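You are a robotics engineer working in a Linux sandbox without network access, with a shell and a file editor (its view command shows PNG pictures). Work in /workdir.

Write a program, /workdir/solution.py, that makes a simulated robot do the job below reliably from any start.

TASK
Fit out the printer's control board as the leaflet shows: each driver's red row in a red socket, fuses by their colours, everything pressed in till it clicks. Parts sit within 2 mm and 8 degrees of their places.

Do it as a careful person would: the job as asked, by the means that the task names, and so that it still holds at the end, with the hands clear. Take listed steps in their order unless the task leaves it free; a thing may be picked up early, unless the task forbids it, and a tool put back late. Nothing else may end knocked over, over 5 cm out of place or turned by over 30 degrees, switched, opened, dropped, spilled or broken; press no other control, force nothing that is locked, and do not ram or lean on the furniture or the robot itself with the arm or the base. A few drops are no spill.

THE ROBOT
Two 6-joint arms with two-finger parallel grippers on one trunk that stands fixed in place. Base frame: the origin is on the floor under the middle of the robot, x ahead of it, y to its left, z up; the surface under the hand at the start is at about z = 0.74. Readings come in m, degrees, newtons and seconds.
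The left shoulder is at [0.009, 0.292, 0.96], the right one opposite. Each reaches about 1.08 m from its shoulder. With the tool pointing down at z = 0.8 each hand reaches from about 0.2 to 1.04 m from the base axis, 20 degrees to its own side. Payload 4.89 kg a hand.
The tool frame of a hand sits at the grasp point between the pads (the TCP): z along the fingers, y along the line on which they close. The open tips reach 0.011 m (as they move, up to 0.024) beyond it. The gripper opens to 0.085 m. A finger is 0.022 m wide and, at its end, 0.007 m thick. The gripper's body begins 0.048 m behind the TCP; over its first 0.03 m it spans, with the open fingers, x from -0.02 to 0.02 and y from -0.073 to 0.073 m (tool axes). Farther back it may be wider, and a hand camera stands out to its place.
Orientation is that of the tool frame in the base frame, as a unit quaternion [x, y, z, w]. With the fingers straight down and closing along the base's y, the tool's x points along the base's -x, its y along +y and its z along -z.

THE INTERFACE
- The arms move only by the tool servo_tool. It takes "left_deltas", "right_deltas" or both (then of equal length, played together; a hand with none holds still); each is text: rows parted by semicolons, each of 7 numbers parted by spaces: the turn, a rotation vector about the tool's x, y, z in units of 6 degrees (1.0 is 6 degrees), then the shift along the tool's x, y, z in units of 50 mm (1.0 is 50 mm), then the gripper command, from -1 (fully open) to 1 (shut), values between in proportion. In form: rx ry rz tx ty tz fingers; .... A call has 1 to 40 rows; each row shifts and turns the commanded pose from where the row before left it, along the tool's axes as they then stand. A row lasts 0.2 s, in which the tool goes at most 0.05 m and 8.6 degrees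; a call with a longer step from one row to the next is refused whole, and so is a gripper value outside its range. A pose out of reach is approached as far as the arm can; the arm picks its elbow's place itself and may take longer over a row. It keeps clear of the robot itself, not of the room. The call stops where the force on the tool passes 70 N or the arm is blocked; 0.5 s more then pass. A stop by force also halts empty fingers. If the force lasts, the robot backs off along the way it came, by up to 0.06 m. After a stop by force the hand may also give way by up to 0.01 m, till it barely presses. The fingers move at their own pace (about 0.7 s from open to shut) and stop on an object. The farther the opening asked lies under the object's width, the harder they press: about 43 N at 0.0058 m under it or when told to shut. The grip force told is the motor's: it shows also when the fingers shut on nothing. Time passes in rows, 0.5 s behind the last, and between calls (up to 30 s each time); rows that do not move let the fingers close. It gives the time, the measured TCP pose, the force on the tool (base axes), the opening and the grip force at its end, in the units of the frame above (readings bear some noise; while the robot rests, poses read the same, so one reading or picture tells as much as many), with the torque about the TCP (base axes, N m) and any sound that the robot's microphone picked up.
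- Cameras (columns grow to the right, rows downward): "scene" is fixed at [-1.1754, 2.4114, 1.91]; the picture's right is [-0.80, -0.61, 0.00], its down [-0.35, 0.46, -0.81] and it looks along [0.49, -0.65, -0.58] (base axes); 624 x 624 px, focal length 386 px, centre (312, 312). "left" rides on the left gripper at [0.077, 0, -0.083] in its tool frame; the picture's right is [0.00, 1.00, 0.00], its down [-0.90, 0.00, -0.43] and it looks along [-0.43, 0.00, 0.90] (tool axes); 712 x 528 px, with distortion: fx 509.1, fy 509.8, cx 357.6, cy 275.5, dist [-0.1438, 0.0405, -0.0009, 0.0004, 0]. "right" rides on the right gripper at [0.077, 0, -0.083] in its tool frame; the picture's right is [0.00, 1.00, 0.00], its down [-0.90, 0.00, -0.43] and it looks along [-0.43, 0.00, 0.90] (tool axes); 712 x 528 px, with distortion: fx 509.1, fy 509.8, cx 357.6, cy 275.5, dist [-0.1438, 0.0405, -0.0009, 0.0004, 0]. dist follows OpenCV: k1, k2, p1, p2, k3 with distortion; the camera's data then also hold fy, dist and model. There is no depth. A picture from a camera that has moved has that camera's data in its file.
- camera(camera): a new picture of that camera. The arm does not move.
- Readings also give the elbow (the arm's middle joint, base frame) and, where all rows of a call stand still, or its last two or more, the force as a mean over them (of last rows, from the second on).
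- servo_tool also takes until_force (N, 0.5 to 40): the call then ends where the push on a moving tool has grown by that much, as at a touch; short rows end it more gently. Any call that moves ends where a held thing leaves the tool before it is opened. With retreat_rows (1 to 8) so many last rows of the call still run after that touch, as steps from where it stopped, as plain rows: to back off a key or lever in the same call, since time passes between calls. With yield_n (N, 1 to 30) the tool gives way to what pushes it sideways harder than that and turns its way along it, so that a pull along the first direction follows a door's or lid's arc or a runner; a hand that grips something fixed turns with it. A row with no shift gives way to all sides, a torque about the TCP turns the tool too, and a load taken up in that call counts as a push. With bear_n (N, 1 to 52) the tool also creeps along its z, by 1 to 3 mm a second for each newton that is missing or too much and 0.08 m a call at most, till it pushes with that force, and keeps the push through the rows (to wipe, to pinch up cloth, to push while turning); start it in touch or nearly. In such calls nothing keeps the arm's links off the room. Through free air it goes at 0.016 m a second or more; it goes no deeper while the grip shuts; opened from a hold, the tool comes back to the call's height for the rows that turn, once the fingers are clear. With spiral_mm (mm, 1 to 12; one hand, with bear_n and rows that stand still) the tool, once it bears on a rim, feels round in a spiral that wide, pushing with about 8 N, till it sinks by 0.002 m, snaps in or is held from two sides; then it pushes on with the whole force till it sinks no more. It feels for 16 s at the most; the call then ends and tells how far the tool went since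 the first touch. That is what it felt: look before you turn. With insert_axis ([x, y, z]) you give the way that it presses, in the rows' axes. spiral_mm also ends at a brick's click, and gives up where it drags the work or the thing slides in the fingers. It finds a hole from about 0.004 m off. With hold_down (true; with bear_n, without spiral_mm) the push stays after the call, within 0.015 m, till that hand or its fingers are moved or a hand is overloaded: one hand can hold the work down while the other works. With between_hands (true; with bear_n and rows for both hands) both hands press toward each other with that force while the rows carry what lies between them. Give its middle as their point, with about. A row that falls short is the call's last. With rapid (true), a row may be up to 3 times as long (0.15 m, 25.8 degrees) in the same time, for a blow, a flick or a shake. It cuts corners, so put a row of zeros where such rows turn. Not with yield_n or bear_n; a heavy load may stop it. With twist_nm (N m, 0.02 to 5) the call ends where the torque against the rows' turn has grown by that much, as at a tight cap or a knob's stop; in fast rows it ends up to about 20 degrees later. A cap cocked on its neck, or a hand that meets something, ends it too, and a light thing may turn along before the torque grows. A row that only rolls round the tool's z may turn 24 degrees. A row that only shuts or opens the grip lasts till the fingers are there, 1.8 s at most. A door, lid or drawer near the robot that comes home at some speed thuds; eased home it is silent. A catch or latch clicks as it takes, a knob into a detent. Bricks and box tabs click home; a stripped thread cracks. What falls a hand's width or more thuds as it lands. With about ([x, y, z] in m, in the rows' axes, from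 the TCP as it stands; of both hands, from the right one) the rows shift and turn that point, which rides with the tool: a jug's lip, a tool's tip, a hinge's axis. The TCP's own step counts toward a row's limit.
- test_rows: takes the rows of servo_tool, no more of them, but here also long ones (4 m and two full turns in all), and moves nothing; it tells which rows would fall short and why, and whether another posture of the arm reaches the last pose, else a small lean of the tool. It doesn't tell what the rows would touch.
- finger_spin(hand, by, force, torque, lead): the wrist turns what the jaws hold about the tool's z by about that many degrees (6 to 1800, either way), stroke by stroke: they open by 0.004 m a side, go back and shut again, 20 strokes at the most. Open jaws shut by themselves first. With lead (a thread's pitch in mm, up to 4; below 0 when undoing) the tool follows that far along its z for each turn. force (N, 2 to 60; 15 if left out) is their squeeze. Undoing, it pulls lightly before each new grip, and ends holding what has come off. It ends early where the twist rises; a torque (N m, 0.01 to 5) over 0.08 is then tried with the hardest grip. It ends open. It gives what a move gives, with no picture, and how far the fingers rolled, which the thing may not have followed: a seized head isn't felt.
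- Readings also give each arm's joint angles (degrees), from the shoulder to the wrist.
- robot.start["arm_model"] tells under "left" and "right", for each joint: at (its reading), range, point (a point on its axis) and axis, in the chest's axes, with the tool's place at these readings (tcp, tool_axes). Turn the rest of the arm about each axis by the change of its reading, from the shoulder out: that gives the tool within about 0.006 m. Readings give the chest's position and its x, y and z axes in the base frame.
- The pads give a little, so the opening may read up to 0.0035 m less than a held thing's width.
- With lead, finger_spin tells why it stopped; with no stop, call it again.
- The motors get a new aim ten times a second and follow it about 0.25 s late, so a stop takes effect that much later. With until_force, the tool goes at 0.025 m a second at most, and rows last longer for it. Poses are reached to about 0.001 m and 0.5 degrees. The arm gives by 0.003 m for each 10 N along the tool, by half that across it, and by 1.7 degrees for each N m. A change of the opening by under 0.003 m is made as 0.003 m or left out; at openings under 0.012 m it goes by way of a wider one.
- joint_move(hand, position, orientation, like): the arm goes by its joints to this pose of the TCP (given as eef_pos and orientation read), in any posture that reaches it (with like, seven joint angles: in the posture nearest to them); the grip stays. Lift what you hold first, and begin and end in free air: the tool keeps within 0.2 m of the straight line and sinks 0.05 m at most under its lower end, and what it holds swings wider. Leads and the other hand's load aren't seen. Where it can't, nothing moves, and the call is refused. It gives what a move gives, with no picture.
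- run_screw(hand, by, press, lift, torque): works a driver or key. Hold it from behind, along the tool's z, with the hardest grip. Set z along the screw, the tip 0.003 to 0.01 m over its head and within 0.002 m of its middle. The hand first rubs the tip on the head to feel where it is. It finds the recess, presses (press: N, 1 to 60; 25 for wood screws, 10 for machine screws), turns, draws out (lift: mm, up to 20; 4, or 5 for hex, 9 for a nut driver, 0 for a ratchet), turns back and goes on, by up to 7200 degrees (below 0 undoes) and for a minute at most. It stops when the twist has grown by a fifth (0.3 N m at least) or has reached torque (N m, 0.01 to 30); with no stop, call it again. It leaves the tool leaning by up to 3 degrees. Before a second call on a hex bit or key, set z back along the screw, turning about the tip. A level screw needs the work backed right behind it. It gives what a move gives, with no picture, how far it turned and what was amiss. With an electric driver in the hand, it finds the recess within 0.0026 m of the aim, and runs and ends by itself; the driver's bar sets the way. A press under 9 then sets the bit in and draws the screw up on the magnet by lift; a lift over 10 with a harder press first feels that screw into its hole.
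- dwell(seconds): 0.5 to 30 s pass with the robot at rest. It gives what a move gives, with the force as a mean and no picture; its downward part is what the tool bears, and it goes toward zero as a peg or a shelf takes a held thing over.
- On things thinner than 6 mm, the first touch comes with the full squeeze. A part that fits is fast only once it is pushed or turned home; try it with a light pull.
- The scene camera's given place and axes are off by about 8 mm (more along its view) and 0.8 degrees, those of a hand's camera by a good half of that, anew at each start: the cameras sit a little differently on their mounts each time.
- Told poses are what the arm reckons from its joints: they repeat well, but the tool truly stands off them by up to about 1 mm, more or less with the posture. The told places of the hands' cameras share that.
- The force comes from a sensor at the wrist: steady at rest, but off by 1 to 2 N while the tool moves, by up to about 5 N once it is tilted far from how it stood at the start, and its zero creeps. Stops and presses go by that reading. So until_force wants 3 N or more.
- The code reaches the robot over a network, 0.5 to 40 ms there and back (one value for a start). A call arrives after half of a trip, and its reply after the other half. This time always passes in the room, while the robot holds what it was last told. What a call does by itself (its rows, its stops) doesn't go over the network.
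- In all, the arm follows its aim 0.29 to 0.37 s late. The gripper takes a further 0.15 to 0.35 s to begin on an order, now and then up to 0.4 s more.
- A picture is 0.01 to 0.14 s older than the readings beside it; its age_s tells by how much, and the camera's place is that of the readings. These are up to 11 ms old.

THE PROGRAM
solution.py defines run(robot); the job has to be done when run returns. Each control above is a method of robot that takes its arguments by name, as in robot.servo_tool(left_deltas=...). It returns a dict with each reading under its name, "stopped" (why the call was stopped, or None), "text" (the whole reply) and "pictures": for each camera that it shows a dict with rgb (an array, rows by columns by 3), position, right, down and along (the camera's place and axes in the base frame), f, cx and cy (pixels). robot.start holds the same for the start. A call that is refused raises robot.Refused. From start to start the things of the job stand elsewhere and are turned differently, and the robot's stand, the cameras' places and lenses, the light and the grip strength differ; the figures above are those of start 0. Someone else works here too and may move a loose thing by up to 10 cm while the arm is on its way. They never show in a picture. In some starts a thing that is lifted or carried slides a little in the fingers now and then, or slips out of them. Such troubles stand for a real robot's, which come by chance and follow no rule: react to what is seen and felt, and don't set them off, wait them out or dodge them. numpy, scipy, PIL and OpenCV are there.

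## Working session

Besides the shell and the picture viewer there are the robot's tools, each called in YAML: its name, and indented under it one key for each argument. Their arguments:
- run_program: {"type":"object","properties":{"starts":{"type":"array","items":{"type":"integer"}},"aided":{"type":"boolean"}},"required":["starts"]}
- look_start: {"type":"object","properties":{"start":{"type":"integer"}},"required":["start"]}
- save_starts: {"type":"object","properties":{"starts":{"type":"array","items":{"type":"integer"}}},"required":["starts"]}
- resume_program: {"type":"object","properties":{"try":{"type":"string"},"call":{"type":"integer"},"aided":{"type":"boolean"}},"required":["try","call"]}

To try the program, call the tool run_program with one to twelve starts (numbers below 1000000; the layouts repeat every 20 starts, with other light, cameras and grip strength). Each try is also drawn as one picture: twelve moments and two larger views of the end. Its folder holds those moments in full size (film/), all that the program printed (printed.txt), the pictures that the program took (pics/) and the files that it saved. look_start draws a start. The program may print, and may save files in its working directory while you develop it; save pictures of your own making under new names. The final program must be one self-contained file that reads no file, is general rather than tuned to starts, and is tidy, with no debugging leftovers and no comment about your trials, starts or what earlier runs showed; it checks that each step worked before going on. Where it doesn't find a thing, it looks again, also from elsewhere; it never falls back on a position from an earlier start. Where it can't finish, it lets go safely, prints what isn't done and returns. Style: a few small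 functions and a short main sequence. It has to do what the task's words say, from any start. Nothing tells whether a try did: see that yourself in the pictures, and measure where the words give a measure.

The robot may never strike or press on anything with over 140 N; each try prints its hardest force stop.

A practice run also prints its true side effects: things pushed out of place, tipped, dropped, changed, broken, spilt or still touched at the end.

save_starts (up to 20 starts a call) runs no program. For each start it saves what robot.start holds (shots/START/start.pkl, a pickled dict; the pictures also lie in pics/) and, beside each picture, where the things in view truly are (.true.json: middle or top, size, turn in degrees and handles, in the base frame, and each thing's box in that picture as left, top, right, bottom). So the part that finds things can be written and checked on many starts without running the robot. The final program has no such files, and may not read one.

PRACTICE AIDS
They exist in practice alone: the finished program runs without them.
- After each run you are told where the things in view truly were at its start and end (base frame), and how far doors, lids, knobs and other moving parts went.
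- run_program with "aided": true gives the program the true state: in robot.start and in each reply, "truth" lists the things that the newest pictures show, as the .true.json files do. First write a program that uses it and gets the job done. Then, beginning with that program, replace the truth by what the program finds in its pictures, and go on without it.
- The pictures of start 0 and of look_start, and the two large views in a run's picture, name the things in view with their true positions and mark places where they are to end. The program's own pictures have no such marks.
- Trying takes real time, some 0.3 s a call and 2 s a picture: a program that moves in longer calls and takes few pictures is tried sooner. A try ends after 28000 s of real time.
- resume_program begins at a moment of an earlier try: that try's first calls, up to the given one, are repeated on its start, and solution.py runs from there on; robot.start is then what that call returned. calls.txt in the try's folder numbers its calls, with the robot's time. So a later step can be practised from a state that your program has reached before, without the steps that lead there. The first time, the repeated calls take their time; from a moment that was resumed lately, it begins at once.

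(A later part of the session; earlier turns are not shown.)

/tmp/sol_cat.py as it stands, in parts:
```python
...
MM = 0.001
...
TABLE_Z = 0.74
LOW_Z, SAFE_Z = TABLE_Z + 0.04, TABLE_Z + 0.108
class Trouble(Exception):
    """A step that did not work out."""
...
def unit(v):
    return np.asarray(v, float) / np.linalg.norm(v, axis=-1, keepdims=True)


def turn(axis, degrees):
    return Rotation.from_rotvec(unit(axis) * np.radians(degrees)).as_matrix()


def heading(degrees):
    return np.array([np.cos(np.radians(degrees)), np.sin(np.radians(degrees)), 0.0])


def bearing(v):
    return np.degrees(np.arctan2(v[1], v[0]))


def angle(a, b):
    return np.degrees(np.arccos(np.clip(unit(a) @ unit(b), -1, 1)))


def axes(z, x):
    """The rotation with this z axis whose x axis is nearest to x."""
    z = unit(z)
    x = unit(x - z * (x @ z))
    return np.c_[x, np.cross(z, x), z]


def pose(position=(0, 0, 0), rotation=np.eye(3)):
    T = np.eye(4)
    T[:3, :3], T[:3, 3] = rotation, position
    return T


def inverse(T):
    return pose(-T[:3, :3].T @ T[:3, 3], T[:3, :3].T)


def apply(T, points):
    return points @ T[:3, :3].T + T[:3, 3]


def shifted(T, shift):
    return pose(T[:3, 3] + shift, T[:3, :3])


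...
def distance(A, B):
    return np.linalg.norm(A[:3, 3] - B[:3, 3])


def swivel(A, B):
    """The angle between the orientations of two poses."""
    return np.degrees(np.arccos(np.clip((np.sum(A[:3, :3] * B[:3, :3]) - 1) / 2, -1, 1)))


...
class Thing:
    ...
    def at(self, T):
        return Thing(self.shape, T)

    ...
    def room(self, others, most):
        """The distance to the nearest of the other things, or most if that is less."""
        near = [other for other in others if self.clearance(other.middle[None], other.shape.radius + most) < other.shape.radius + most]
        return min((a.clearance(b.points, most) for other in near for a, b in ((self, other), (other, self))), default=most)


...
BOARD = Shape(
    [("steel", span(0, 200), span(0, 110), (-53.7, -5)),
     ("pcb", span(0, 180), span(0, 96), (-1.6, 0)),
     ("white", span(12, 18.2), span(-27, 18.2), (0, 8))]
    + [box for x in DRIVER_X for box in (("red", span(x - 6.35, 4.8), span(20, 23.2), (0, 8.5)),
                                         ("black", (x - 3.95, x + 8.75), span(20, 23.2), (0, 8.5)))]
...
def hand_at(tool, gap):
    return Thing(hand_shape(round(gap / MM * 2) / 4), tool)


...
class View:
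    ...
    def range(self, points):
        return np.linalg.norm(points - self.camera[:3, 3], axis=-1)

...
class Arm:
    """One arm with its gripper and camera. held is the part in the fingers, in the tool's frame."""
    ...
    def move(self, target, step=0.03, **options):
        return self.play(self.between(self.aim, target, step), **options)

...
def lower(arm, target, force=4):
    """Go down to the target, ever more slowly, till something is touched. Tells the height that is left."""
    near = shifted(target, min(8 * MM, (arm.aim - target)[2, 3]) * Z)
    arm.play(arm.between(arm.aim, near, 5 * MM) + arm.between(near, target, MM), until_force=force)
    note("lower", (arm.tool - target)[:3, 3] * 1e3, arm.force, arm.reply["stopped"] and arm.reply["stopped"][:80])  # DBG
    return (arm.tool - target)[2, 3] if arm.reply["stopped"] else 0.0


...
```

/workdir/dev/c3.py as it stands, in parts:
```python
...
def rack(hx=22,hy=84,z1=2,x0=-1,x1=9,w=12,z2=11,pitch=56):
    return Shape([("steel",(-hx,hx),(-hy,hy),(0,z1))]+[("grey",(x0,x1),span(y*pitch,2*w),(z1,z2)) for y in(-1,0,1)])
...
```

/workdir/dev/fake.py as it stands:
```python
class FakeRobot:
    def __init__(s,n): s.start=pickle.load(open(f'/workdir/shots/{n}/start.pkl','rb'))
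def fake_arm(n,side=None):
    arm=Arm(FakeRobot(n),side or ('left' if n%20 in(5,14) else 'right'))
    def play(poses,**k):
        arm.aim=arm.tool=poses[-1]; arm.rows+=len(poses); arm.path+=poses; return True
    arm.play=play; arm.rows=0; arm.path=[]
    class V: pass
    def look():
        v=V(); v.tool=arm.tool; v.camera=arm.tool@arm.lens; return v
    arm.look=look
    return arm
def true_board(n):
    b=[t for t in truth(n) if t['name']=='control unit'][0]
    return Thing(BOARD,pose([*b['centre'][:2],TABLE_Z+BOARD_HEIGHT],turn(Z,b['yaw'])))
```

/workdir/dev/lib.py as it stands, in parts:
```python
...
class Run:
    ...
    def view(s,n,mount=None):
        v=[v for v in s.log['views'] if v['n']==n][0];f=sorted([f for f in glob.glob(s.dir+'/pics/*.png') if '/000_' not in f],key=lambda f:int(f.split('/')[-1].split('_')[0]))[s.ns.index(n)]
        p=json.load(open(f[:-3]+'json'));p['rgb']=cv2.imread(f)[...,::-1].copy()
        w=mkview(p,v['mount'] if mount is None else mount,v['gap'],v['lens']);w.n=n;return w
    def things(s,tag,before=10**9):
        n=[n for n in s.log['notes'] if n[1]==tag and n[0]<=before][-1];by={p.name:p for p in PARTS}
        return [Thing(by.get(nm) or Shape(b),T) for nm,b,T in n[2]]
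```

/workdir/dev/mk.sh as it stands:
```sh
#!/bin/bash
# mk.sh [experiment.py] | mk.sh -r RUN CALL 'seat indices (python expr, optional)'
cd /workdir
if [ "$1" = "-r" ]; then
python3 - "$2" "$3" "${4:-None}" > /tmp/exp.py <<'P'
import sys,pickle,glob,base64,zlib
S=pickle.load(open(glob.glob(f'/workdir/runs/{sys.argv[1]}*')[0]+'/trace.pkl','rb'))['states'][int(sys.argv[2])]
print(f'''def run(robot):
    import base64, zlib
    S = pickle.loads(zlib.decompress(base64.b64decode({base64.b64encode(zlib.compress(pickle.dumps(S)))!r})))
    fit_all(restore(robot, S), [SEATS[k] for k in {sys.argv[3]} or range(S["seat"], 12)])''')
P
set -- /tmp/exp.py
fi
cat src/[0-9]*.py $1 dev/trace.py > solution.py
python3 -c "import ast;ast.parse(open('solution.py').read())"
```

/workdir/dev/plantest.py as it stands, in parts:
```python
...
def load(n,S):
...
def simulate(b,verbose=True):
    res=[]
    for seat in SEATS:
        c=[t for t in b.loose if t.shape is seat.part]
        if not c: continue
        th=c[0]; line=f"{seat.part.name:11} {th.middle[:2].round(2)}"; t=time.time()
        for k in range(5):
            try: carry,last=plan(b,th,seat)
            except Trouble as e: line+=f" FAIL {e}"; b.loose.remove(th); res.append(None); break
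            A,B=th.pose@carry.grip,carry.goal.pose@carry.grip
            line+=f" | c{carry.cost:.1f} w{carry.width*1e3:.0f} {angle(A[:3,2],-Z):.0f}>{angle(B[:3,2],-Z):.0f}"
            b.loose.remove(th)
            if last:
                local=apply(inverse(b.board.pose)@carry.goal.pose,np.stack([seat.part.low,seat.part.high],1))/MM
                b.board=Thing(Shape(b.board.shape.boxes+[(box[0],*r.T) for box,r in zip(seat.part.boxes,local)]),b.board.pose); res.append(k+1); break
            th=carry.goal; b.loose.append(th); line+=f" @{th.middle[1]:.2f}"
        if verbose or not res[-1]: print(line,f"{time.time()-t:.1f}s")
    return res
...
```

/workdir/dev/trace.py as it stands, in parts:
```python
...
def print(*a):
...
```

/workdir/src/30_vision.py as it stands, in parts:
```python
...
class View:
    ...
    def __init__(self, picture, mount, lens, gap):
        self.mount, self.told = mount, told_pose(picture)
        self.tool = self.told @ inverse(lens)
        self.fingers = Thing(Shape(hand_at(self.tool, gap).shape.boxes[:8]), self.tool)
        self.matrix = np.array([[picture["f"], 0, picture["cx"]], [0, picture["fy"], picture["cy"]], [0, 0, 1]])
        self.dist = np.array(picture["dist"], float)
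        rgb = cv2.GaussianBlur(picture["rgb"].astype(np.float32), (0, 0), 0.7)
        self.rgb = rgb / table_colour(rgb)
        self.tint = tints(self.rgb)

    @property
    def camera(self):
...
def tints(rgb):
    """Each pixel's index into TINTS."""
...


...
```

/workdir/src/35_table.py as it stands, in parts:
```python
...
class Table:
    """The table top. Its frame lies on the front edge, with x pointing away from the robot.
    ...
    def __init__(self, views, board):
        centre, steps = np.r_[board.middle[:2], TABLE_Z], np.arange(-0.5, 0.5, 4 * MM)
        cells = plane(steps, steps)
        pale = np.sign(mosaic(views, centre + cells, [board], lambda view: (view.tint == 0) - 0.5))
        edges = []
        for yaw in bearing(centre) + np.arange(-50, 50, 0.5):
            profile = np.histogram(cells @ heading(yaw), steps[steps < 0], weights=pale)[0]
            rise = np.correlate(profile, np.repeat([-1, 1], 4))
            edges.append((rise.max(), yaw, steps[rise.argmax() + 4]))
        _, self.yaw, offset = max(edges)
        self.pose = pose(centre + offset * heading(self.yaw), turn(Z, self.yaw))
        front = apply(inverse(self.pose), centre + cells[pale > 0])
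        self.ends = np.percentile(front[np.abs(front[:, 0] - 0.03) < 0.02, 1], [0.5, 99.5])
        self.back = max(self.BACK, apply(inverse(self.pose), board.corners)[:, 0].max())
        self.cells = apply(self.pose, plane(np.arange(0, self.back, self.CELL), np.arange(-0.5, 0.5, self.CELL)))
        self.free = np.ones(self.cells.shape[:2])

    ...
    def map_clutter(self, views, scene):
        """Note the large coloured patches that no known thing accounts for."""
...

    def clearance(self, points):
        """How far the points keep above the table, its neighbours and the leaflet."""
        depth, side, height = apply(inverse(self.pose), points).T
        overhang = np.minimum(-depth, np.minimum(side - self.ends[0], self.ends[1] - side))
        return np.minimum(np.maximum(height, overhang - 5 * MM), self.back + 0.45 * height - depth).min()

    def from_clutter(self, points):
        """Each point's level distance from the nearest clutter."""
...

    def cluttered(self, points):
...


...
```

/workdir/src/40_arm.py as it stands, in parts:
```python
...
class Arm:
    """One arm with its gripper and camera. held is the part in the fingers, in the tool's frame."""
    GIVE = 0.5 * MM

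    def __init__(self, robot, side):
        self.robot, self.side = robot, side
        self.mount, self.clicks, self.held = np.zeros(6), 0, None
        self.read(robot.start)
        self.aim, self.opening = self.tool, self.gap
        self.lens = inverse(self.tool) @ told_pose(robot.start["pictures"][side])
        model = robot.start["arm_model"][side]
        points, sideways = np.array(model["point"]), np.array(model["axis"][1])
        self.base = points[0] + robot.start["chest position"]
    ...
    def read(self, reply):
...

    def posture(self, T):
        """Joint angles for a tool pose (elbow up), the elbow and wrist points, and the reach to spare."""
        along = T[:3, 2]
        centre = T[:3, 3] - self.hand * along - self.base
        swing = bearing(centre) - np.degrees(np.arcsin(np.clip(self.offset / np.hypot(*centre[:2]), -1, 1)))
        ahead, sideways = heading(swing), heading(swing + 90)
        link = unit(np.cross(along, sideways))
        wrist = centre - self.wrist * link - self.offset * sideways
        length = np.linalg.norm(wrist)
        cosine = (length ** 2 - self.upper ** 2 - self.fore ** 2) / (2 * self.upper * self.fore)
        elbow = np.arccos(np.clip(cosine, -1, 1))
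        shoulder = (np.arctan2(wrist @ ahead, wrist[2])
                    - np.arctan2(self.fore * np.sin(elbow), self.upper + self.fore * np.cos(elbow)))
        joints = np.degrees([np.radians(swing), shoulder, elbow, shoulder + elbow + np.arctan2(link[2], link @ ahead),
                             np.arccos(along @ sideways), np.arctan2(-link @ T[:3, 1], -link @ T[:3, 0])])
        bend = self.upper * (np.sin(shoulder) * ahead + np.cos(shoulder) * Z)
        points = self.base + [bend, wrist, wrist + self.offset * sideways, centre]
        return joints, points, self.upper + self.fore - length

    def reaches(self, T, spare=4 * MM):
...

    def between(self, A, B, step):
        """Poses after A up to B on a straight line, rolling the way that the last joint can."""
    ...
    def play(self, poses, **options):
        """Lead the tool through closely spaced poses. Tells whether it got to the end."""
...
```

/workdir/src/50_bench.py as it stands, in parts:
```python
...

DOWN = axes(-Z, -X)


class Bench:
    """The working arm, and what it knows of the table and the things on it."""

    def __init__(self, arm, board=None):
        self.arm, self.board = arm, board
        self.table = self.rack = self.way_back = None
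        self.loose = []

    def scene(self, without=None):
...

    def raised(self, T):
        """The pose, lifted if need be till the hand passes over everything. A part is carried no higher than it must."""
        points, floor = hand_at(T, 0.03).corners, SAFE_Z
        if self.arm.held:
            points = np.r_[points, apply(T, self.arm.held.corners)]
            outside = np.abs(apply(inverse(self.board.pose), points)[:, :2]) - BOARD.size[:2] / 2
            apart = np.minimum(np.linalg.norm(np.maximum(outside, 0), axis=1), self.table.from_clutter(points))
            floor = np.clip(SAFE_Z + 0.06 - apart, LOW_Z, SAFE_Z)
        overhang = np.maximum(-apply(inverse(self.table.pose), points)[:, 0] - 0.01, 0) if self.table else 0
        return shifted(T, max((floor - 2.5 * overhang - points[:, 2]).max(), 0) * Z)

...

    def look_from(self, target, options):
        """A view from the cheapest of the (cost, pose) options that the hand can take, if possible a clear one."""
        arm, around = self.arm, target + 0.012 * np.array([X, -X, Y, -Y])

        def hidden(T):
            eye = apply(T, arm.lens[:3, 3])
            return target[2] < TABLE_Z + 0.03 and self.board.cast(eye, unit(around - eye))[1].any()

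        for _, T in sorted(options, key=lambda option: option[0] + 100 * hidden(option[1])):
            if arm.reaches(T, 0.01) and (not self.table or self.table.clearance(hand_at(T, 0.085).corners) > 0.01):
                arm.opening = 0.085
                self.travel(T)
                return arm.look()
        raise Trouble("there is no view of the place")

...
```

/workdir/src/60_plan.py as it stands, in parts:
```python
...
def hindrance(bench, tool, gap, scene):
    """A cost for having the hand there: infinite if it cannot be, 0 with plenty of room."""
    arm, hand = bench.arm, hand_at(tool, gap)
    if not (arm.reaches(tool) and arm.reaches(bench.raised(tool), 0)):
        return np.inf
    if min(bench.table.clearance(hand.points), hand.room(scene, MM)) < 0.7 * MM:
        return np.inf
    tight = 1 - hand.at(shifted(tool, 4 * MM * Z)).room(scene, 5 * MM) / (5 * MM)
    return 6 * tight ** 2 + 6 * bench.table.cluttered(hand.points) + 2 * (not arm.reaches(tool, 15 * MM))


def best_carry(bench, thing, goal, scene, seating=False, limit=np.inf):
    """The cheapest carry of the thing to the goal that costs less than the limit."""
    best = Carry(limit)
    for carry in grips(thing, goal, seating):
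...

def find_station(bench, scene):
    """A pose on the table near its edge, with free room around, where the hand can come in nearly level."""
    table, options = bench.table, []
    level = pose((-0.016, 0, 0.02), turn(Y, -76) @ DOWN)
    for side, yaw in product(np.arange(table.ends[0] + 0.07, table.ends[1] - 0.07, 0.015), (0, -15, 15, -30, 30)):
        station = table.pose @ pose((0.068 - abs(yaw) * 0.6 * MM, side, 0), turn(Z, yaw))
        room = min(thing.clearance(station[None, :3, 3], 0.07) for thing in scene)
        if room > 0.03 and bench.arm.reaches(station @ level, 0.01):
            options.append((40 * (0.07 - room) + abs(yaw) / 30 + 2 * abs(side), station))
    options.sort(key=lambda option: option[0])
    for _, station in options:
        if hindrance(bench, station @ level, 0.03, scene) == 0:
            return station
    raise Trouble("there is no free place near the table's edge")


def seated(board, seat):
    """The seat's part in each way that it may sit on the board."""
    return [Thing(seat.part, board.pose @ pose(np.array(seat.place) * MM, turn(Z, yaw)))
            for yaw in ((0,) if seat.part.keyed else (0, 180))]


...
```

View /workdir/v/a.png

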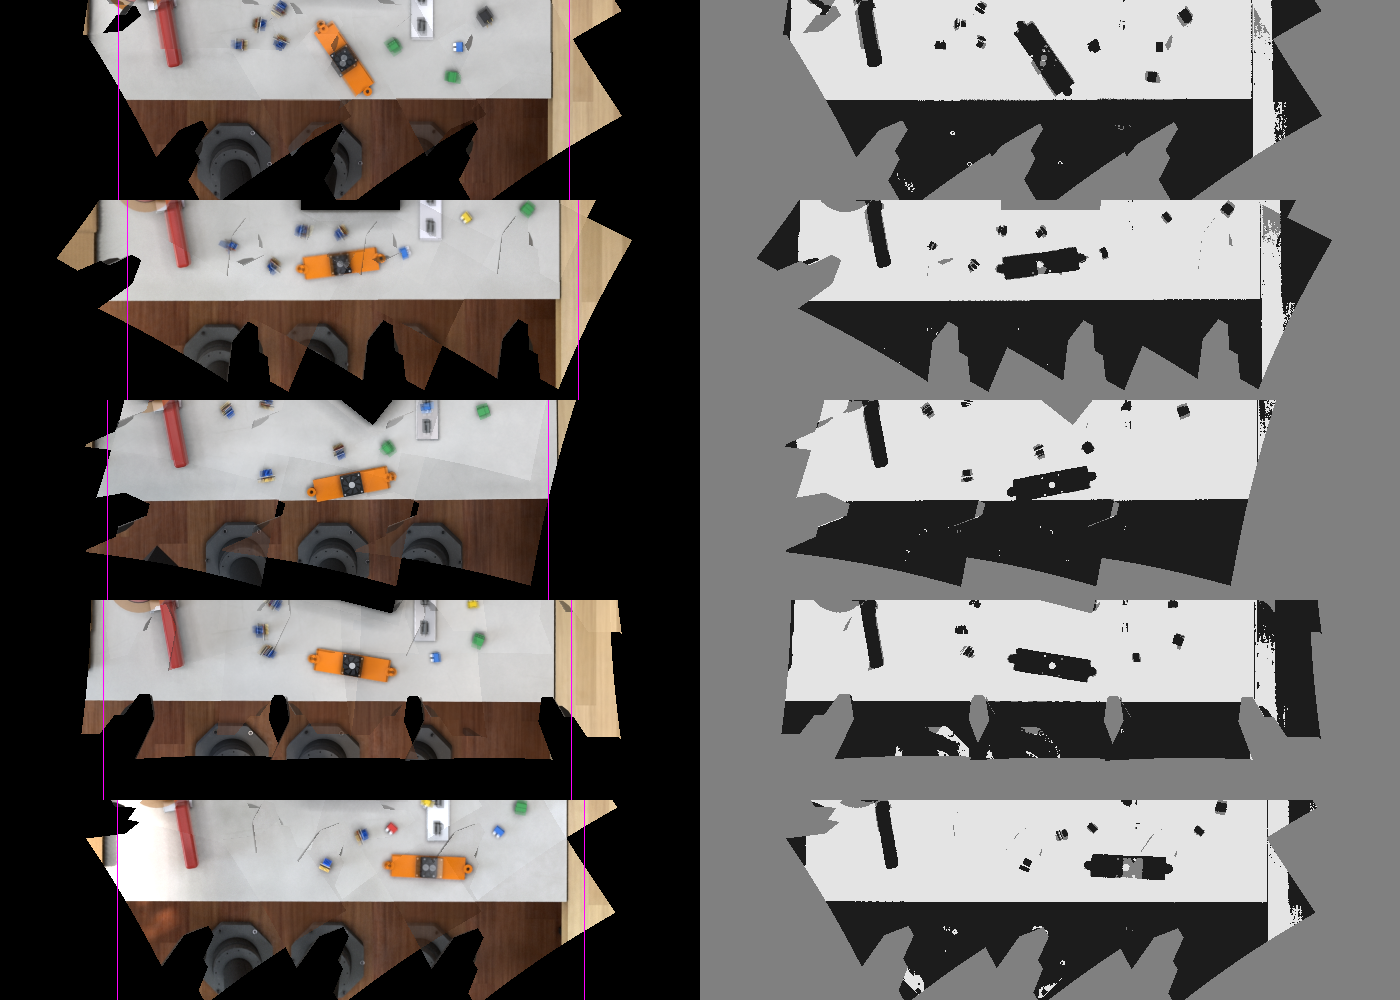

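```bash
cd /workdir && python3 - <<'E'
def sub(f,a,b):
    s=open(f).read(); assert s.count(a)==1,(f,a,s.count(a)); open(f,'w').write(s.replace(a,b))
f='src/35_table.py'
sub(f,'''lambda view: (view.tint == 0) - 0.5))''','''lambda view: view.bare - 0.5))''')
sub(f,'''    def clearance(self, points):
        """How far the points keep above the table, its neighbours and the leaflet."""
        depth, side, height = apply(inverse(self.pose), points).T
        overhang = np.minimum(-depth, np.minimum(side - self.ends[0], self.ends[1] - side))
        return np.minimum(np.maximum(height, overhang - 5 * MM), self.back + 0.45 * height - depth).min()
''','''    def overhang(self, points):
        """How far each point is out over the floor. Beyond its ends the table may have neighbours."""
        depth, side, _ = apply(inverse(self.pose), points).T
        return np.minimum(-depth, np.minimum(side - self.ends[0], self.ends[1] - side) - 0.015)

    def clearance(self, points):
        """How far the points keep from the table, its neighbours and the leaflet."""
        depth, _, height = apply(inverse(self.pose), points).T
        return np.minimum(np.maximum(height, self.overhang(points) - 5 * MM), self.back + 0.45 * height - depth).min()
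''')
sub('src/30_vision.py','''        self.tint = tints(self.rgb)
''','''        self.tint = tints(self.rgb)
        self.bare = (self.tint == 0) & (self.rgb.min(2) > 0.84 * self.rgb.max(2))
''')
f='src/40_arm.py'
sub(f,'''    GIVE = 0.5 * MM
''','''    GIVE = 0.5 * MM
    BALL = unit([way for way in product((-1, 0, 1), repeat=3) if any(way)])
''')
sub(f,'''"""Joint angles for a tool pose (elbow up), the elbow and wrist points, and the reach to spare."""''','''"""Joint angles for a tool pose (elbow up), the three wrist joints' places, and the reach to spare."""''')
sub(f,'''        bend = self.upper * (np.sin(shoulder) * ahead + np.cos(shoulder) * Z)
        points = self.base + [bend, wrist, wrist + self.offset * sideways, centre]
        return joints, points, self.upper + self.fore - length
''','''        return joints, self.base + [wrist, wrist + self.offset * sideways, centre], self.upper + self.fore - length

    def bulk(self, T):
        """Points on balls that enclose the forearm's end and the wrist."""
        return np.concatenate([place + radius * self.BALL for place, radius in zip(self.posture(T)[1], (0.095, 0.085, 0.06))])
''')
f='src/50_bench.py'
s=open(f).read()
a=s.index('    def raised('); b=s.index('    def look_from(')
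s=s[:a]+'''    def lift(self, points, floor):
        """How far the points must rise to be above the floor. Out beyond the table's edge they may be lower."""
        overhang = np.maximum(self.table.overhang(points) - 0.01, 0) if self.table else 0
        return max((floor - 4 * overhang - points[:, 2]).max(), 0)

    def raised(self, T):
        """The pose, lifted if need be till the hand passes over everything. A part is carried no higher than it must."""
        points, floor = np.r_[hand_at(T, 0.03).corners, self.arm.bulk(T)], SAFE_Z
        if self.arm.held:
            points = np.r_[points, apply(T, self.arm.held.corners)]
            outside = np.abs(apply(inverse(self.board.pose), points)[:, :2]) - BOARD.size[:2] / 2
            apart = np.minimum(np.linalg.norm(np.maximum(outside, 0), axis=1), self.table.from_clutter(points))
            floor = np.clip(SAFE_Z + 0.06 - apart, LOW_Z, SAFE_Z)
        return shifted(T, self.lift(points, floor) * Z)

    def travel(self, T):
        """Go up, and across to above the pose. A tilted hand is righted on the spot, so that it can stay low."""
        arm = self.arm
        start, end = arm.aim, T
        centre = (start[:3, 3] + end[:3, 3]) / 2 - arm.base
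        home = pose([*(arm.base + 0.7 * heading(bearing(centre)))[:2], SAFE_Z + 0.04], turn(Z, bearing(centre)) @ DOWN)
        for via in ([righted(start), righted(end)], [], [home]):
            stops = [self.raised(P) for P in (start, *via, end)]
            path = [self.raised(P) for A, B in zip(stops, stops[1:]) for P in arm.between(A, B, 0.018 if arm.held else 0.028)]
            if all(arm.reaches(P, 0) for P in path):
                break
        path = [P for A, B in zip(stops[:1] + path, path) for P in ([B] if distance(A, B) < 0.045 else arm.between(A, B, 0.03))]
        if not arm.play(arm.between(start, stops[0], 0.015) + path):
            raise Trouble(f"the way was blocked: {arm.reply['stopped']}")

'''+s[b:]
s=s.replace('''DOWN = axes(-Z, -X)
''','''DOWN = axes(-Z, -X)


def righted(T, most=30):
    """The pose with the tool tilted by no more than that many degrees."""
    excess = angle(T[:3, 2], -Z) - most
    return pose(T[:3, 3], turn(np.cross(Z, T[:3, 2]), excess) @ T[:3, :3]) if excess > 0 else T
''')
s=s.replace('''        self.loose = []
''','''        self.loose, self.failures = [], []
''')
open(f,'w').write(s)
f='src/60_plan.py'
sub(f,'''    arm, hand = bench.arm, hand_at(tool, gap)
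    if not (arm.reaches(tool) and arm.reaches(bench.raised(tool), 0)):
        return np.inf
    if min(bench.table.clearance(hand.points), hand.room(scene, MM)) < 0.7 * MM:
        return np.inf
    tight = 1 - hand.at(shifted(tool, 4 * MM * Z)).room(scene, 5 * MM) / (5 * MM)
    return 6 * tight ** 2 + 6 * bench.table.cluttered(hand.points) + 2 * (not arm.reaches(tool, 15 * MM))
''','''    arm, hand = bench.arm, hand_at(tool, gap)
    if not (arm.reaches(tool) and arm.reaches(bench.raised(tool), 0)):
        return np.inf
    bulk = arm.bulk(tool)
    points = np.r_[hand.points, bulk]
    if bench.table.clearance(points) < 0.7 * MM or hand.room(scene, MM) < 0.7 * MM or bench.board.clearance(bulk, 0.01) < 0.01:
        return np.inf
    tight = 1 - hand.at(shifted(tool, 4 * MM * Z)).room(scene, 5 * MM) / (5 * MM)
    failed = sum(distance(tool, T) < 0.015 and swivel(tool, T) < 25 for T in bench.failures)
    return (6 * tight ** 2 + 6 * bench.table.cluttered(points) + 2 * (not arm.reaches(tool, 15 * MM))
            + 100 * bench.lift(points, TABLE_Z) + 5 * failed)
''')
E
cat > dev/scenes.py <<'E'
# scenes from logged surveys -> /tmp/scenes.pkl ; plus synthetic ones from truth
exec(open('dev/lib.py').read()); exec(open('dev/fake.py').read())
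S={}
for name in ('016_start0','020_start2','020_start5','020_start7','020_start9'):
    R=Run(name); sc=[n for n in R.log['notes'] if n[1]=='scene'][0]; n=sc[0]
    views=[R.view(k) for k in R.ns if k<=n][-6:]; th=R.things('scene',n); board,rack,loose=th[0],th[1],th[2:]
    T=Table(views,board); T.map_clutter(views,th); print(name,T.yaw,T.ends,len(loose))
    S[R.start]=(board.pose,rack.pose,[(t.shape.name,t.pose) for t in loose],vars(T))
pickle.dump(S,open('/tmp/scenes.pkl','wb'))
E
python3 dev/scenes.py && python3 dev/plantest.py; cat dev/truth.py
```

```text
016_start0 -0.453984909253462 [-0.398  0.466] 12
020_start2 -0.3802735617624293 [-0.413  0.447] 13
020_start5 45.26464909264925 [-0.398  0.485] 12
020_start7 0.13425638719392907 [-0.403  0.493] 13
020_start9 0.03143161714663556 [-0.428  0.464] 12
0
driver      [ 0.71 -0.04] | c11.3 w20 24>78 @-0.05 | c0.3 w14 0>0 3.4s
driver      [ 0.78 -0.04] | c11.2 w20 24>78 @-0.05 | c0.3 w14 0>0 3.4s
driver      [0.93 0.03] | c25.2 w28 18>18 @-0.05 | c11.1 w20 78>24 @-0.05 | c0.3 w14 0>0 8.3s
driver      [0.75 0.01] | c11.2 w20 24>78 @-0.05 | c0.3 w14 0>0 3.4s
driver      [0.71 0.04] | c11.3 w20 25>78 @-0.05 | c0.3 w14 0>0 3.4s
red fuse    [ 0.94 -0.34] | c11.6 w19 0>0 @-0.05 | c5.1 w19 79>9 1.4s
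blue fuse   [ 0.7  -0.39] | c11.7 w19 1>0 @-0.05 | c5.2 w19 76>12 1.4s
yellow fuse [ 0.88 -0.45] | c11.7 w19 0>0 @-0.05 | c5.2 w19 76>12 1.4s
relay       [ 0.76 -0.45] | c8.7 w22 1>0 @-0.05 | c3.7 w22 78>12 1.5s
plug        [ 0.64 -0.38] | c9.0 w20 63>27 @-0.05 | c0.4 w11 0>0 4.3s
plug        [ 0.7  -0.26] | c9.7 w20 40>51 @-0.05 | c0.4 w11 0>0 4.5s
fan mount   [ 0.68 -0.16] | c0.7 w40 1>0 0.0s
2
driver      [ 0.67 -0.1 ] | c11.1 w20 23>78 @-0.09 | c0.3 w14 0>0 3.4s
driver      [ 0.92 -0.12] | c17.2 w20 3>3 @-0.09 | c11.1 w20 78>24 @-0.09 | c0.3 w14 0>0 8.2s
driver      [ 0.74 -0.16] | c22.4 w20 62>63 @-0.09 | c11.1 w20 78>24 @-0.09 | c0.3 w14 0>0 8.9s
driver      [ 0.71 -0.02] | c0.3 w14 1>0 0.0s
driver      [ 0.73 -0.24] | c11.3 w20 24>78 @-0.08 | c0.3 w14 0>0 3.4s
red fuse    [ 0.85 -0.53] | c11.7 w19 1>0 @-0.08 | c5.1 w19 79>9 1.3s
blue fuse   [ 0.69 -0.37] | c11.7 w19 1>0 @-0.08 | c5.1 w19 79>9 1.3s
yellow fuse [ 0.76 -0.49] | c11.7 w19 0>0 @-0.08 | c5.1 w19 79>9 1.3s
relay       [ 0.93 -0.22] | c8.8 w22 8>6 @-0.08 | c3.7 w22 78>12 1.5s
plug        [ 0.94 -0.36] | c9.1 w20 56>33 @-0.08 | c0.4 w11 0>0 4.3s
plug        [ 0.78 -0.61] | c9.2 w20 57>33 @-0.08 | c0.4 w11 0>0 4.4s
fan mount   [ 0.67 -0.24] | c0.7 w40 1>0 0.0s
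5
driver      [0.52 0.6 ] FAIL there is no free place near the table's edge 0.1s
driver      [0.6  0.67] FAIL there is no free place near the table's edge 0.1s
driver      [0.42 0.49] FAIL there is no free place near the table's edge 0.1s
driver      [0.56 0.43] FAIL there is no free place near the table's edge 0.1s
driver      [0.46 0.64] FAIL there is no free place near the table's edge 0.1s
red fuse    [0.86 0.46] FAIL there is no free place near the table's edge 0.1s
blue fuse   [0.74 0.36] FAIL there is no free place near the table's edge 0.1s
yellow fuse [0.84 0.35] FAIL there is no free place near the table's edge 0.1s
relay       [0.92 0.3 ] FAIL there is no free place near the table's edge 0.1s
plug        [0.82 0.28] FAIL there is no free place near the table's edge 0.1s
plug        [0.63 0.36] FAIL there is no free place near the table's edge 0.1s
fan mount   [0.53 0.36] | c0.7 w40 1>0 0.0s
7
driver      [0.95 0.  ] | c25.2 w30 18>18 @0.08 | c11.2 w20 78>24 @0.08 | c0.3 w14 0>0 7.9s
driver      [ 0.7  -0.01] | c11.3 w20 24>78 @0.05 | c0.3 w14 0>0 3.3s
driver      [ 0.79 -0.02] | c17.2 w20 0>0 @0.05 | c11.2 w20 78>24 @0.05 | c0.3 w14 0>0 7.7s
driver      [0.83 0.06] | c11.3 w20 24>78 @0.05 | c0.3 w14 0>0 3.3s
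driver      [0.74 0.01] | c11.2 w20 23>78 @-0.01 | c0.3 w14 0>0 3.3s
red fuse    [ 0.85 -0.41] | c11.6 w19 0>0 @-0.01 | c5.1 w19 79>9 1.3s
blue fuse   [ 0.68 -0.34] | c11.7 w19 0>0 @-0.01 | c5.2 w19 76>12 1.4s
yellow fuse [ 0.8  -0.41] | c11.7 w19 0>0 @-0.01 | c5.2 w19 76>12 1.4s
relay       [ 0.91 -0.39] | c8.8 w22 2>3 @-0.01 | c3.7 w22 78>12 1.5s
plug        [ 0.94 -0.34] | c9.1 w20 59>30 @-0.01 | c0.5 w11 0>0 4.3s
plug        [ 0.72 -0.43] | c9.3 w20 54>36 @-0.01 | c0.5 w11 0>0 3.7s
fan mount   [ 0.67 -0.17] | c0.7 w40 1>0 0.0s
9
driver      [ 0.73 -0.17] | c11.2 w20 24>78 @-0.01 | c0.3 w14 0>0 3.3s
driver      [0.84 0.01] | c17.1 w20 0>0 @-0.01 | c11.1 w20 78>24 @-0.01 | c0.3 w14 0>0 7.7s
driver      [0.9  0.03] | c17.2 w20 10>9 @-0.01 | c11.1 w20 78>24 @-0.01 | c0.3 w14 0>0 8.0s
driver      [ 0.67 -0.1 ] | c11.2 w20 23>78 @-0.14 | c0.3 w14 0>0 3.3s
driver      [0.95 0.07] | c22.2 w20 48>48 @-0.14 | c11.1 w20 78>24 @-0.14 | c0.3 w14 0>0 7.9s
red fuse    [ 0.74 -0.23] | c11.7 w19 0>0 @-0.14 | c5.1 w19 79>9 0.8s
blue fuse   [ 0.74 -0.44] | c11.7 w19 0>0 @-0.14 | c5.2 w19 76>12 1.3s
yellow fuse [ 0.8 -0.3] FAIL there is no way to take hold of it 2.9s
relay       [ 0.92 -0.3 ] | c8.7 w22 0>0 @-0.14 | c3.7 w22 78>12 1.6s
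plug        [ 0.89 -0.41] | c9.5 w20 44>45 @-0.14 | c0.4 w11 0>0 3.9s
plug        [ 0.79 -0.49] | c10.1 w20 45>45 @-0.14 | c1.1 w11 6>6 4.0s
fan mount   [ 0.67 -0.3 ] | c0.7 w40 0>0 0.0s
import json,glob
def truth(n):
    out=[]
    for cam in('scene','left','right'):
        for t in json.load(open(f'/workdir/shots/{n}/pics/000_{cam}.true.json'))['things']:
            if not any(o['name']==t['name'] and o['centre']==t['centre'] for o in out): out.append(t)
    return out
```

```bash
cd /workdir && cat > /tmp/a.py <<'E'
exec(open('dev/plantest.py').read().split("if __name__")[0])
S=pickle.load(open('/tmp/scenes.pkl','rb'))
for n in (5,0):
  b=load(n,S[n]); table=b.table; level = pose((-0.016, 0, 0.02), turn(Y, -76) @ DOWN)
  for side in (-0.2,0,0.2):
    for yaw in (0,-15,15,-30,30):
        station = table.pose @ pose((0.068 - abs(yaw) * 0.6 * MM, side, 0), turn(Z, yaw)); T=station@level
        bulk=b.arm.bulk(T); hp=hand_at(T,0.03).points
        print(n,side,yaw,b.arm.reaches(T,0.01),b.arm.reaches(b.raised(T),0),'clr %.0f %.0f'%(table.clearance(hp)*1e3,table.clearance(bulk)*1e3),'lift %.0f %.0f'%(b.lift(hp,TABLE_Z)*1e3,b.lift(bulk,TABLE_Z)*1e3),table.cluttered(hp),table.cluttered(bulk),b.arm.posture(T)[0].round())
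E
python3 /tmp/a.py
```

```text
5 -0.2 0 True True clr 4 -5 lift 0 58 False False [-24.  69.  95. 219.  25.  33.]
5 -0.2 -15 True True clr 4 -14 lift 0 69 False False [-22.  69. 102. 239.  40.  17.]
5 -0.2 15 False False clr 4 4 lift 0 0 False False [-26.  63.  95. 171.  14.  76.]
5 -0.2 -30 True True clr 4 -20 lift 0 72 False False [-17.  69. 110. 252.  59.   9.]
5 -0.2 30 False False clr 4 36 lift 0 0 False False [-27.  58.  82. 101.  18. 131.]
5 0 0 True True clr 4 -9 lift 0 52 False False [-13.  69. 123. 257.  34.  21.]
5 0 -15 False True clr 4 -4 lift 0 37 False False [ -7.  73. 130. 275.  54.  10.]
5 0 15 False False clr 4 15 lift 0 0 False False [-18.  64. 121. 225.  18.  49.]
5 0 -30 False False clr 4 0 lift 0 22 False False [  5.  78. 135. 289.  81.   2.]
5 0 30 False False clr 4 42 lift 0 0 False False [-19.  50. 120. 152.  15. 109.]
5 0.2 0 False False clr 4 36 lift 0 0 False False [ 24.  92. 143. 310.  69.   5.]
5 0.2 -15 False False clr 4 12 lift 0 0 False False [  79. -237.  146.  -21.  137.  -15.]
5 0.2 15 False False clr 4 27 lift 0 0 False False [  5.  81. 139. 286.  37.  19.]
5 0.2 -30 False False clr 4 79 lift 0 0 False False [ 107. -210.  157.  -60.  166.  -97.]
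5 0.2 30 False False clr 4 19 lift 0 0 False False [ -3.  72. 139. 251.  18.  49.]
0 -0.2 0 False True clr 4 -18 lift 0 86 False False [-15.  70. 123. 270.  76.   3.]
0 -0.2 -15 True True clr 4 15 lift 0 0 False False [ -4.  70. 121. 267. 101.  -3.]
0 -0.2 15 True True clr 4 -63 lift 0 112 False False [-25.  71. 125. 267.  52.  11.]
0 -0.2 -30 True True clr 4 72 lift 0 0 False False [  6.  69. 117. 259. 125. -10.]
0 -0.2 30 True True clr 4 -77 lift 0 105 False False [-33.  69. 124. 255.  31.  25.]
0 0 0 True True clr 4 67 lift 0 0 False False [ 17.  69. 113. 257. 107.  -4.]
0 0 -15 True True clr 4 54 lift 0 0 False False [ 25.  69. 107. 248. 129. -12.]
0 0 15 True True clr 4 82 lift 0 0 False False [  7.  69. 118. 263.  83.   2.]
0 0 -30 True True clr 4 38 lift 0 0 False False [ 30.  69. 101. 233. 148. -23.]
0 0 30 True True clr 4 24 lift 0 0 False False [ -2.  69. 119. 262.  59.   8.]
0 0.2 0 True True clr 4 24 lift 0 0 False False [ 38.  71.  90. 234. 127. -11.]
0 0.2 -15 True True clr 4 23 lift 0 0 False False [ 43.  73.  83. 221. 145. -21.]
0 0.2 15 True True clr 4 33 lift 0 0 False False [ 32.  70.  98. 244. 107.  -4.]
0 0.2 -30 False False clr 4 21 lift 0 0 False False [ 46.  72.  78. 195. 160. -44.]
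0 0.2 30 True True clr 4 32 lift 0 0 False False [ 25.  69. 103. 249.  86.   1.]
```

```bash
cd /workdir && cat > dev/sub.py <<'E'
def sub(f,a,b):
    f='/workdir/src/'+f; s=open(f).read(); assert s.count(a)==1,(f,a,s.count(a)); open(f,'w').write(s.replace(a,b))
def swap(f,start,end,new):
    """replace from the line starting with `start` up to (not including) `end`"""
    f='/workdir/src/'+f; s=open(f).read(); assert s.count(start)==1,(f,start,s.count(start)); a=s.index(start); b=s.index(end,a+1) if end else len(s)
    open(f,'w').write(s[:a]+new+s[b:])
E
python3 - <<'E'
exec(open('dev/sub.py').read())
f='40_arm.py'
sub(f,'the three wrist joints\' places, and','the places of the wrist\'s housings, and')
sub(f,'''        return joints, self.base + [wrist, wrist + self.offset * sideways, centre], self.upper + self.fore - length
''','''        forearm = np.sin(shoulder + elbow) * ahead + np.cos(shoulder + elbow) * Z
        housings = [wrist + 0.04 * forearm, wrist - 0.25 * self.offset * sideways, wrist + self.offset * sideways, centre]
        return joints, self.base + housings, self.upper + self.fore - length
''')
sub(f,'''        return np.concatenate([place + radius * self.BALL for place, radius in zip(self.posture(T)[1], (0.095, 0.085, 0.06))])''','''        return (self.posture(T)[1][:, None] + 0.057 * self.BALL).reshape(-1, 3)''')
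E
python3 /tmp/a.py | head -15; cat > /tmp/b.py <<'E'
exec(open('dev/lib.py').read()); exec(open('dev/fake.py').read())
S=pickle.load(open('/tmp/scenes.pkl','rb'))
for s in (2,5,7,9):
    R=Run(f'020_start{s}'); arm=fake_arm(s); T=Table.__new__(Table); vars(T).update(S[s][3]); out=[]
    for n,(name,k,r) in enumerate(R.calls,1):
        if r.get(arm.side+'_eef_pos') is None: continue
        arm.read(r); c=T.clearance(arm.bulk(arm.tool))
        if c<0.012 or 'leant' in r['text']: out.append(f"{n}:{c*1e3:.0f}{'L' if 'leant' in r['text'] else ''}")
    print(s,' '.join(out))
E
python3 /tmp/b.py
```

```text
5 -0.2 0 True True clr 4 -5 lift 0 36 False False [-24.  69.  95. 219.  25.  33.]
5 -0.2 -15 True True clr 4 -14 lift 0 47 False False [-22.  69. 102. 239.  40.  17.]
5 -0.2 15 False False clr 4 20 lift 0 0 False False [-26.  63.  95. 171.  14.  76.]
5 -0.2 -30 True True clr 4 -19 lift 0 69 False False [-17.  69. 110. 252.  59.   9.]
5 -0.2 30 False False clr 4 38 lift 0 0 False False [-27.  58.  82. 101.  18. 131.]
5 0 0 True True clr 4 1 lift 0 20 False False [-13.  69. 123. 257.  34.  21.]
5 0 -15 False True clr 4 8 lift 0 5 False False [ -7.  73. 130. 275.  54.  10.]
5 0 15 False False clr 4 15 lift 0 0 False False [-18.  64. 121. 225.  18.  49.]
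5 0 -30 False False clr 4 17 lift 0 0 False False [  5.  78. 135. 289.  81.   2.]
5 0 30 False False clr 4 37 lift 0 0 False False [-19.  50. 120. 152.  15. 109.]
5 0.2 0 False False clr 4 42 lift 0 0 False False [ 24.  92. 143. 310.  69.   5.]
5 0.2 -15 False False clr 4 23 lift 0 0 False False [  79. -237.  146.  -21.  137.  -15.]
5 0.2 15 False False clr 4 43 lift 0 0 False False [  5.  81. 139. 286.  37.  19.]
5 0.2 -30 False False clr 4 82 lift 0 0 False False [ 107. -210.  157.  -60.  166.  -97.]
5 0.2 30 False False clr 4 32 lift 0 0 False False [ -3.  72. 139. 251.  18.  49.]
2 65:-16 66:-16 67:-16 68:-4 126:-17 127:-17 128:-17 129:-9 186:-14 187:-14 188:-14 189:-10 606:4 607:4 608:3
5 53:-0 54:-11 55:-11 56:-11 97:-0 98:-11 99:-11 100:-11 144:0 145:-11 146:-11 147:-11 202:-3 203:-13 204:-13 205:-13 247:-1 248:-12 249:-12 250:-12 408:-14 409:-14 410:-14 411:-3 459:-6 460:-6 461:-6 462:1 514:-6 515:-4 516:-4 517:2 565:0 566:0 567:0 603:-17L 604:-5L 605:-5 721:1 722:1 723:1
7 163:-5 164:-16L 165:-5
9 742:-13L 782:-13L 822:-14L 860:-15L 869:-13L 907:-14L 947:-13L 985:-13L
```

```bash
cd /workdir && sed -i 's/0.057 \* self.BALL/0.05 * self.BALL/' src/40_arm.py && cat > /tmp/a.py <<'E'
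exec(open('dev/plantest.py').read().split("if __name__")[0])
S=pickle.load(open('/tmp/scenes.pkl','rb'))
for n in (5,):
  b=load(n,S[n]); table=b.table; level = pose((-0.014, 0, 0.008), turn(Y, -77) @ DOWN)
  for side in np.arange(-0.3,0.31,0.05):
    line=f"{side:+.2f} "
    for yaw in (-30,-20,-10,0,10,20,30,40):
        station = table.pose @ pose((0.068 - abs(yaw) * 0.6 * MM, side, 0), turn(Z, yaw)); T=station@level
        bulk=b.arm.bulk(T); hp=hand_at(T,0.03).points; j=b.arm.posture(T)[0]
        line+=f"| {'R' if b.arm.reaches(T,0.01) else '-'} {table.clearance(hp)*1e3:3.0f} {table.clearance(bulk)*1e3:3.0f} {j[3]:3.0f} {j[4]:3.0f} "
    print(line)
  print(b.arm.limits)
E
python3 /tmp/a.py
```

```text
-0.30 | R  -8 -32 239  54 | R  -8 -22 230  42 | R  -8 -16 219  31 | -  -8 -15 204  22 | -  -8   3 173  14 | -  -8  12 121  14 | - -26  12  79  19 | R -46  12  53  27 
-0.25 | R  -8 -28 246  56 | R  -8 -19 238  44 | R  -8 -14 228  33 | R  -8 -13 213  23 | -  -8   5 184  15 | -  -8  27 133  13 | -  -8  12  89  18 | R  -8  12  65  26 
-0.20 | R  -8 -24 254  59 | R  -8 -16 246  46 | R  -8 -11 236  34 | R  -8 -11 221  24 | -  -8   6 195  16 | -  -8  31 146  13 | -  -8  28  99  17 | R  -8  17  74  25 
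-0.15 | R  -8 -18 262  63 | R  -8 -11 254  49 | R  -8  -8 244  37 | R  -8  -8 230  26 | -  -8  -0 206  17 | -  -8  27 159  13 | -  -8  54 110  17 | R  -8  34  83  24 
-0.10 | -  -8  -9 270  67 | R  -8  -5 262  52 | R  -8  -4 253  39 | R  -8  -5 240  28 | -  -8   2 218  18 | -  -8  22 175  13 | -  -8  46 122  16 | R  -8  60  92  22 
-0.05 | -  -8   3 280  73 | -  -8   3 272  57 | R  -8   2 262  43 | R  -8  -0 249  31 | -  -8   6 230  20 | -  -8  18 191  13 | -  -8  41 136  15 | -  -8  55 101  21 
-0.00 | -  -8  22 290  81 | -  -8  15 282  62 | -  -8  11 272  47 | R  -8   5 259  34 | R  -8   9 242  22 | -  -8  20 209  14 | -  -8  38 152  14 | -  -8  48 112  19 
+0.05 | -  -8  54 302  92 | -  -8  35 293  71 | -  -8  23 282  53 | -  -8  14 270  39 | R  -8  15 254  25 | -  -8  18 227  16 | -  -8  40 174  13 | -  -8  54 125  17 
+0.10 | -  -8  20 316 111 | -  -8  69 306  84 | -  -8  44 295  62 | -  -8  27 282  45 | R  -8  23 267  30 | -  -8  23 245  19 | -  -8  30 200  13 | -  -8  45 143  16 
+0.15 | -  -8  56 -33 158 | -  -8  11 322 107 | -  -8  59 309  76 | -  -8  48 295  54 | -  -8  35 281  36 | R  -8  30 262  23 | -  -8  30 228  14 | -  -8  50 168  14 
+0.20 | -  -8  90 -65 167 | -  -8  31 -26 148 | -  -8   6 327 104 | -  -8  50 310  69 | -  -8  57 296  46 | -  -8  41 279  29 | -  -8  37 254  18 | -  -8  39 204  13 
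+0.25 | -  -8  49 -109 146 | -  -8  79 -49 166 | -  -8  19 -24 140 | -  -8   4 330 101 | -  -8  41 312  62 | -  -8  63 296  39 | -  -8  47 276  24 | -  -8  43 243  15 
+0.30 | -  -8  27 -120 118 | -  -8  38 -110 148 | -  -8  71 -39 162 | -  -8  18 -22 134 | -  -8  12 -24 102 | -  -8  31 313  57 | -  -8  69 295  35 | -  -8  52 273  21 
[[-170.  170.]
 [ -95.  112.]
 [   2.  164.]
 [ -66.  273.]
 [-170.  170.]
 [-175.  175.]]
```

```bash
cd /workdir && python3 - <<'E'
exec(open('dev/sub.py').read())
sub('40_arm.py','wrist - 0.25 * self.offset','wrist - 0.18 * self.offset')
swap('60_plan.py','def find_station(','def seated(','''def find_station(bench, scene):
    """A pose on the table near its edge, with free room around, where the hand can come in nearly level."""
    table, options, best = bench.table, [], (np.inf, None)
    level = pose((-0.016, 0, 0.02), turn(Y, -77) @ DOWN)
    for side, yaw, depth in product(np.arange(*table.ends, 0.015), range(-30, 31, 10), (68, 60, 52)):
        station = table.pose @ pose((depth * MM, side, 0), turn(Z, yaw))
        room = min(thing.clearance(station[None, :3, 3], 0.07) for thing in scene)
        if room > 0.025 and bench.arm.reaches(station @ level, 0.01):
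            options.append((40 * (0.07 - room) + abs(yaw) / 30 + 2 * abs(side) + (68 - depth) / 10, station))
    for cost, station in sorted(options, key=lambda option: option[0]):
        if cost < best[0]:
            cost += max(hindrance(bench, shifted(station @ level, slack * table.pose[:3, 0]), 0.03, scene) for slack in (0, 2 * MM))
            best = min(best, (cost, station), key=lambda option: option[0])
    if best[1] is None:
        raise Trouble("there is no free place near the table's edge")
    return best[1]


''')
sub('40_arm.py','','') if 0 else None
E
sed -i 's|line+=f" @{th.middle\[1\]:.2f}"|line+=" @%.0f,%.0f"%tuple(apply(inverse(b.table.pose),th.middle)[:2]*1e3)|' dev/plantest.py; python3 dev/plantest.py | awk 'NR<=13 || (NR>26 && NR<40)'
```

```text
0
driver      [ 0.71 -0.04] | c11.3 w20 24>78 @68,127 | c0.3 w14 0>0 3.8s
driver      [ 0.78 -0.04] | c11.2 w20 24>78 @68,127 | c0.3 w14 0>0 3.8s
driver      [0.93 0.03] | c25.2 w28 18>18 @68,127 | c11.1 w20 78>24 @68,127 | c0.3 w14 0>0 9.1s
driver      [0.75 0.01] | c11.2 w20 24>78 @68,127 | c0.3 w14 0>0 3.7s
driver      [0.71 0.04] | c11.3 w20 25>78 @68,127 | c0.3 w14 0>0 3.7s
red fuse    [ 0.94 -0.34] | c11.6 w19 0>0 @68,127 | c5.1 w19 79>9 1.6s
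blue fuse   [ 0.7  -0.39] | c11.7 w19 1>0 @68,127 | c5.2 w19 76>12 1.6s
yellow fuse [ 0.88 -0.45] | c11.7 w19 0>0 @68,127 | c5.2 w19 76>12 1.6s
relay       [ 0.76 -0.45] | c8.7 w22 1>0 @68,127 | c3.7 w22 78>12 1.7s
plug        [ 0.64 -0.38] | c9.0 w20 63>27 @68,127 | c0.4 w11 0>0 4.5s
plug        [ 0.7  -0.26] | c9.7 w20 40>51 @68,127 | c0.4 w11 0>0 4.5s
fan mount   [ 0.68 -0.16] | c0.7 w40 1>0 0.0s
5
driver      [0.52 0.6 ] | c11.2 w20 24>78 @60,-143 | c0.3 w14 0>0 3.5s
driver      [0.6  0.67] | c11.2 w20 24>78 @60,-143 | c0.3 w14 0>0 3.7s
driver      [0.42 0.49] FAIL there is no way to take hold of it 4.3s
driver      [0.56 0.43] FAIL there is no way to take hold of it 4.2s
driver      [0.46 0.64] FAIL there is no way to take hold of it 4.2s
red fuse    [0.86 0.46] | c12.0 w19 0>0 @68,157 | c5.5 w19 76>12 1.5s
blue fuse   [0.74 0.36] FAIL there is no way to take hold of it 3.2s
yellow fuse [0.84 0.35] | c12.0 w19 0>0 @68,157 | c5.5 w19 76>12 1.5s
relay       [0.92 0.3 ] | c9.0 w22 1>0 @68,157 | c4.0 w22 75>15 1.7s
plug        [0.82 0.28] | c9.3 w20 54>36 @68,157 | c0.4 w11 0>0 4.8s
plug        [0.63 0.36] | c14.8 w20 1>0 @68,157 | c9.0 w20 63>27 @68,157 | c0.4 w11 0>0 11.8s
fan mount   [0.53 0.36] | c0.7 w40 1>0 0.0s
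```

```bash
cd /workdir && cat > dev/e6.py <<'E'
def run(robot):
    arm = Arm(robot, 'left')
    table = pose((0.502, 0.34, TABLE_Z), turn(Z, 45))
    def at(depth, side, yaw, tilt, z): return table @ pose((depth, side, z), turn(Z, yaw) @ turn(Y, -tilt) @ DOWN)
    arm.opening = 0.02
    for side, yaw, tilt, z, d0 in ((-0.25, -20, 88, 0.08, 0.02), (-0.2, 0, 85, 0.05, 0.02), (-0.2, -10, 77, 0.06, 0.03), (-0.2, -10, 65, 0.05, 0.04)):
        arm.move(at(d0, side, yaw, tilt, 0.25)); arm.move(at(d0, side, yaw, tilt, z), 0.015)
        for depth in np.arange(d0, 0.17, 0.003):
            ok = arm.move(at(depth, side, yaw, tilt, z))
            hit = 'leant' in arm.reply['text']
            if hit or not ok: break
        j, h, _ = arm.posture(arm.tool)
        print(side, yaw, tilt, 'depth', depth, ok, hit, j.round(), arm.force, '\n', apply(inverse(table), h) * 1e3, arm.reply['text'][-200:] if hit or not ok else '')
        arm.move(at(d0, side, yaw, tilt, z), 0.015); arm.move(at(d0, side, yaw, tilt, 0.25))
E
dev/mk.sh dev/e6.py
```

```text
(no output)
```

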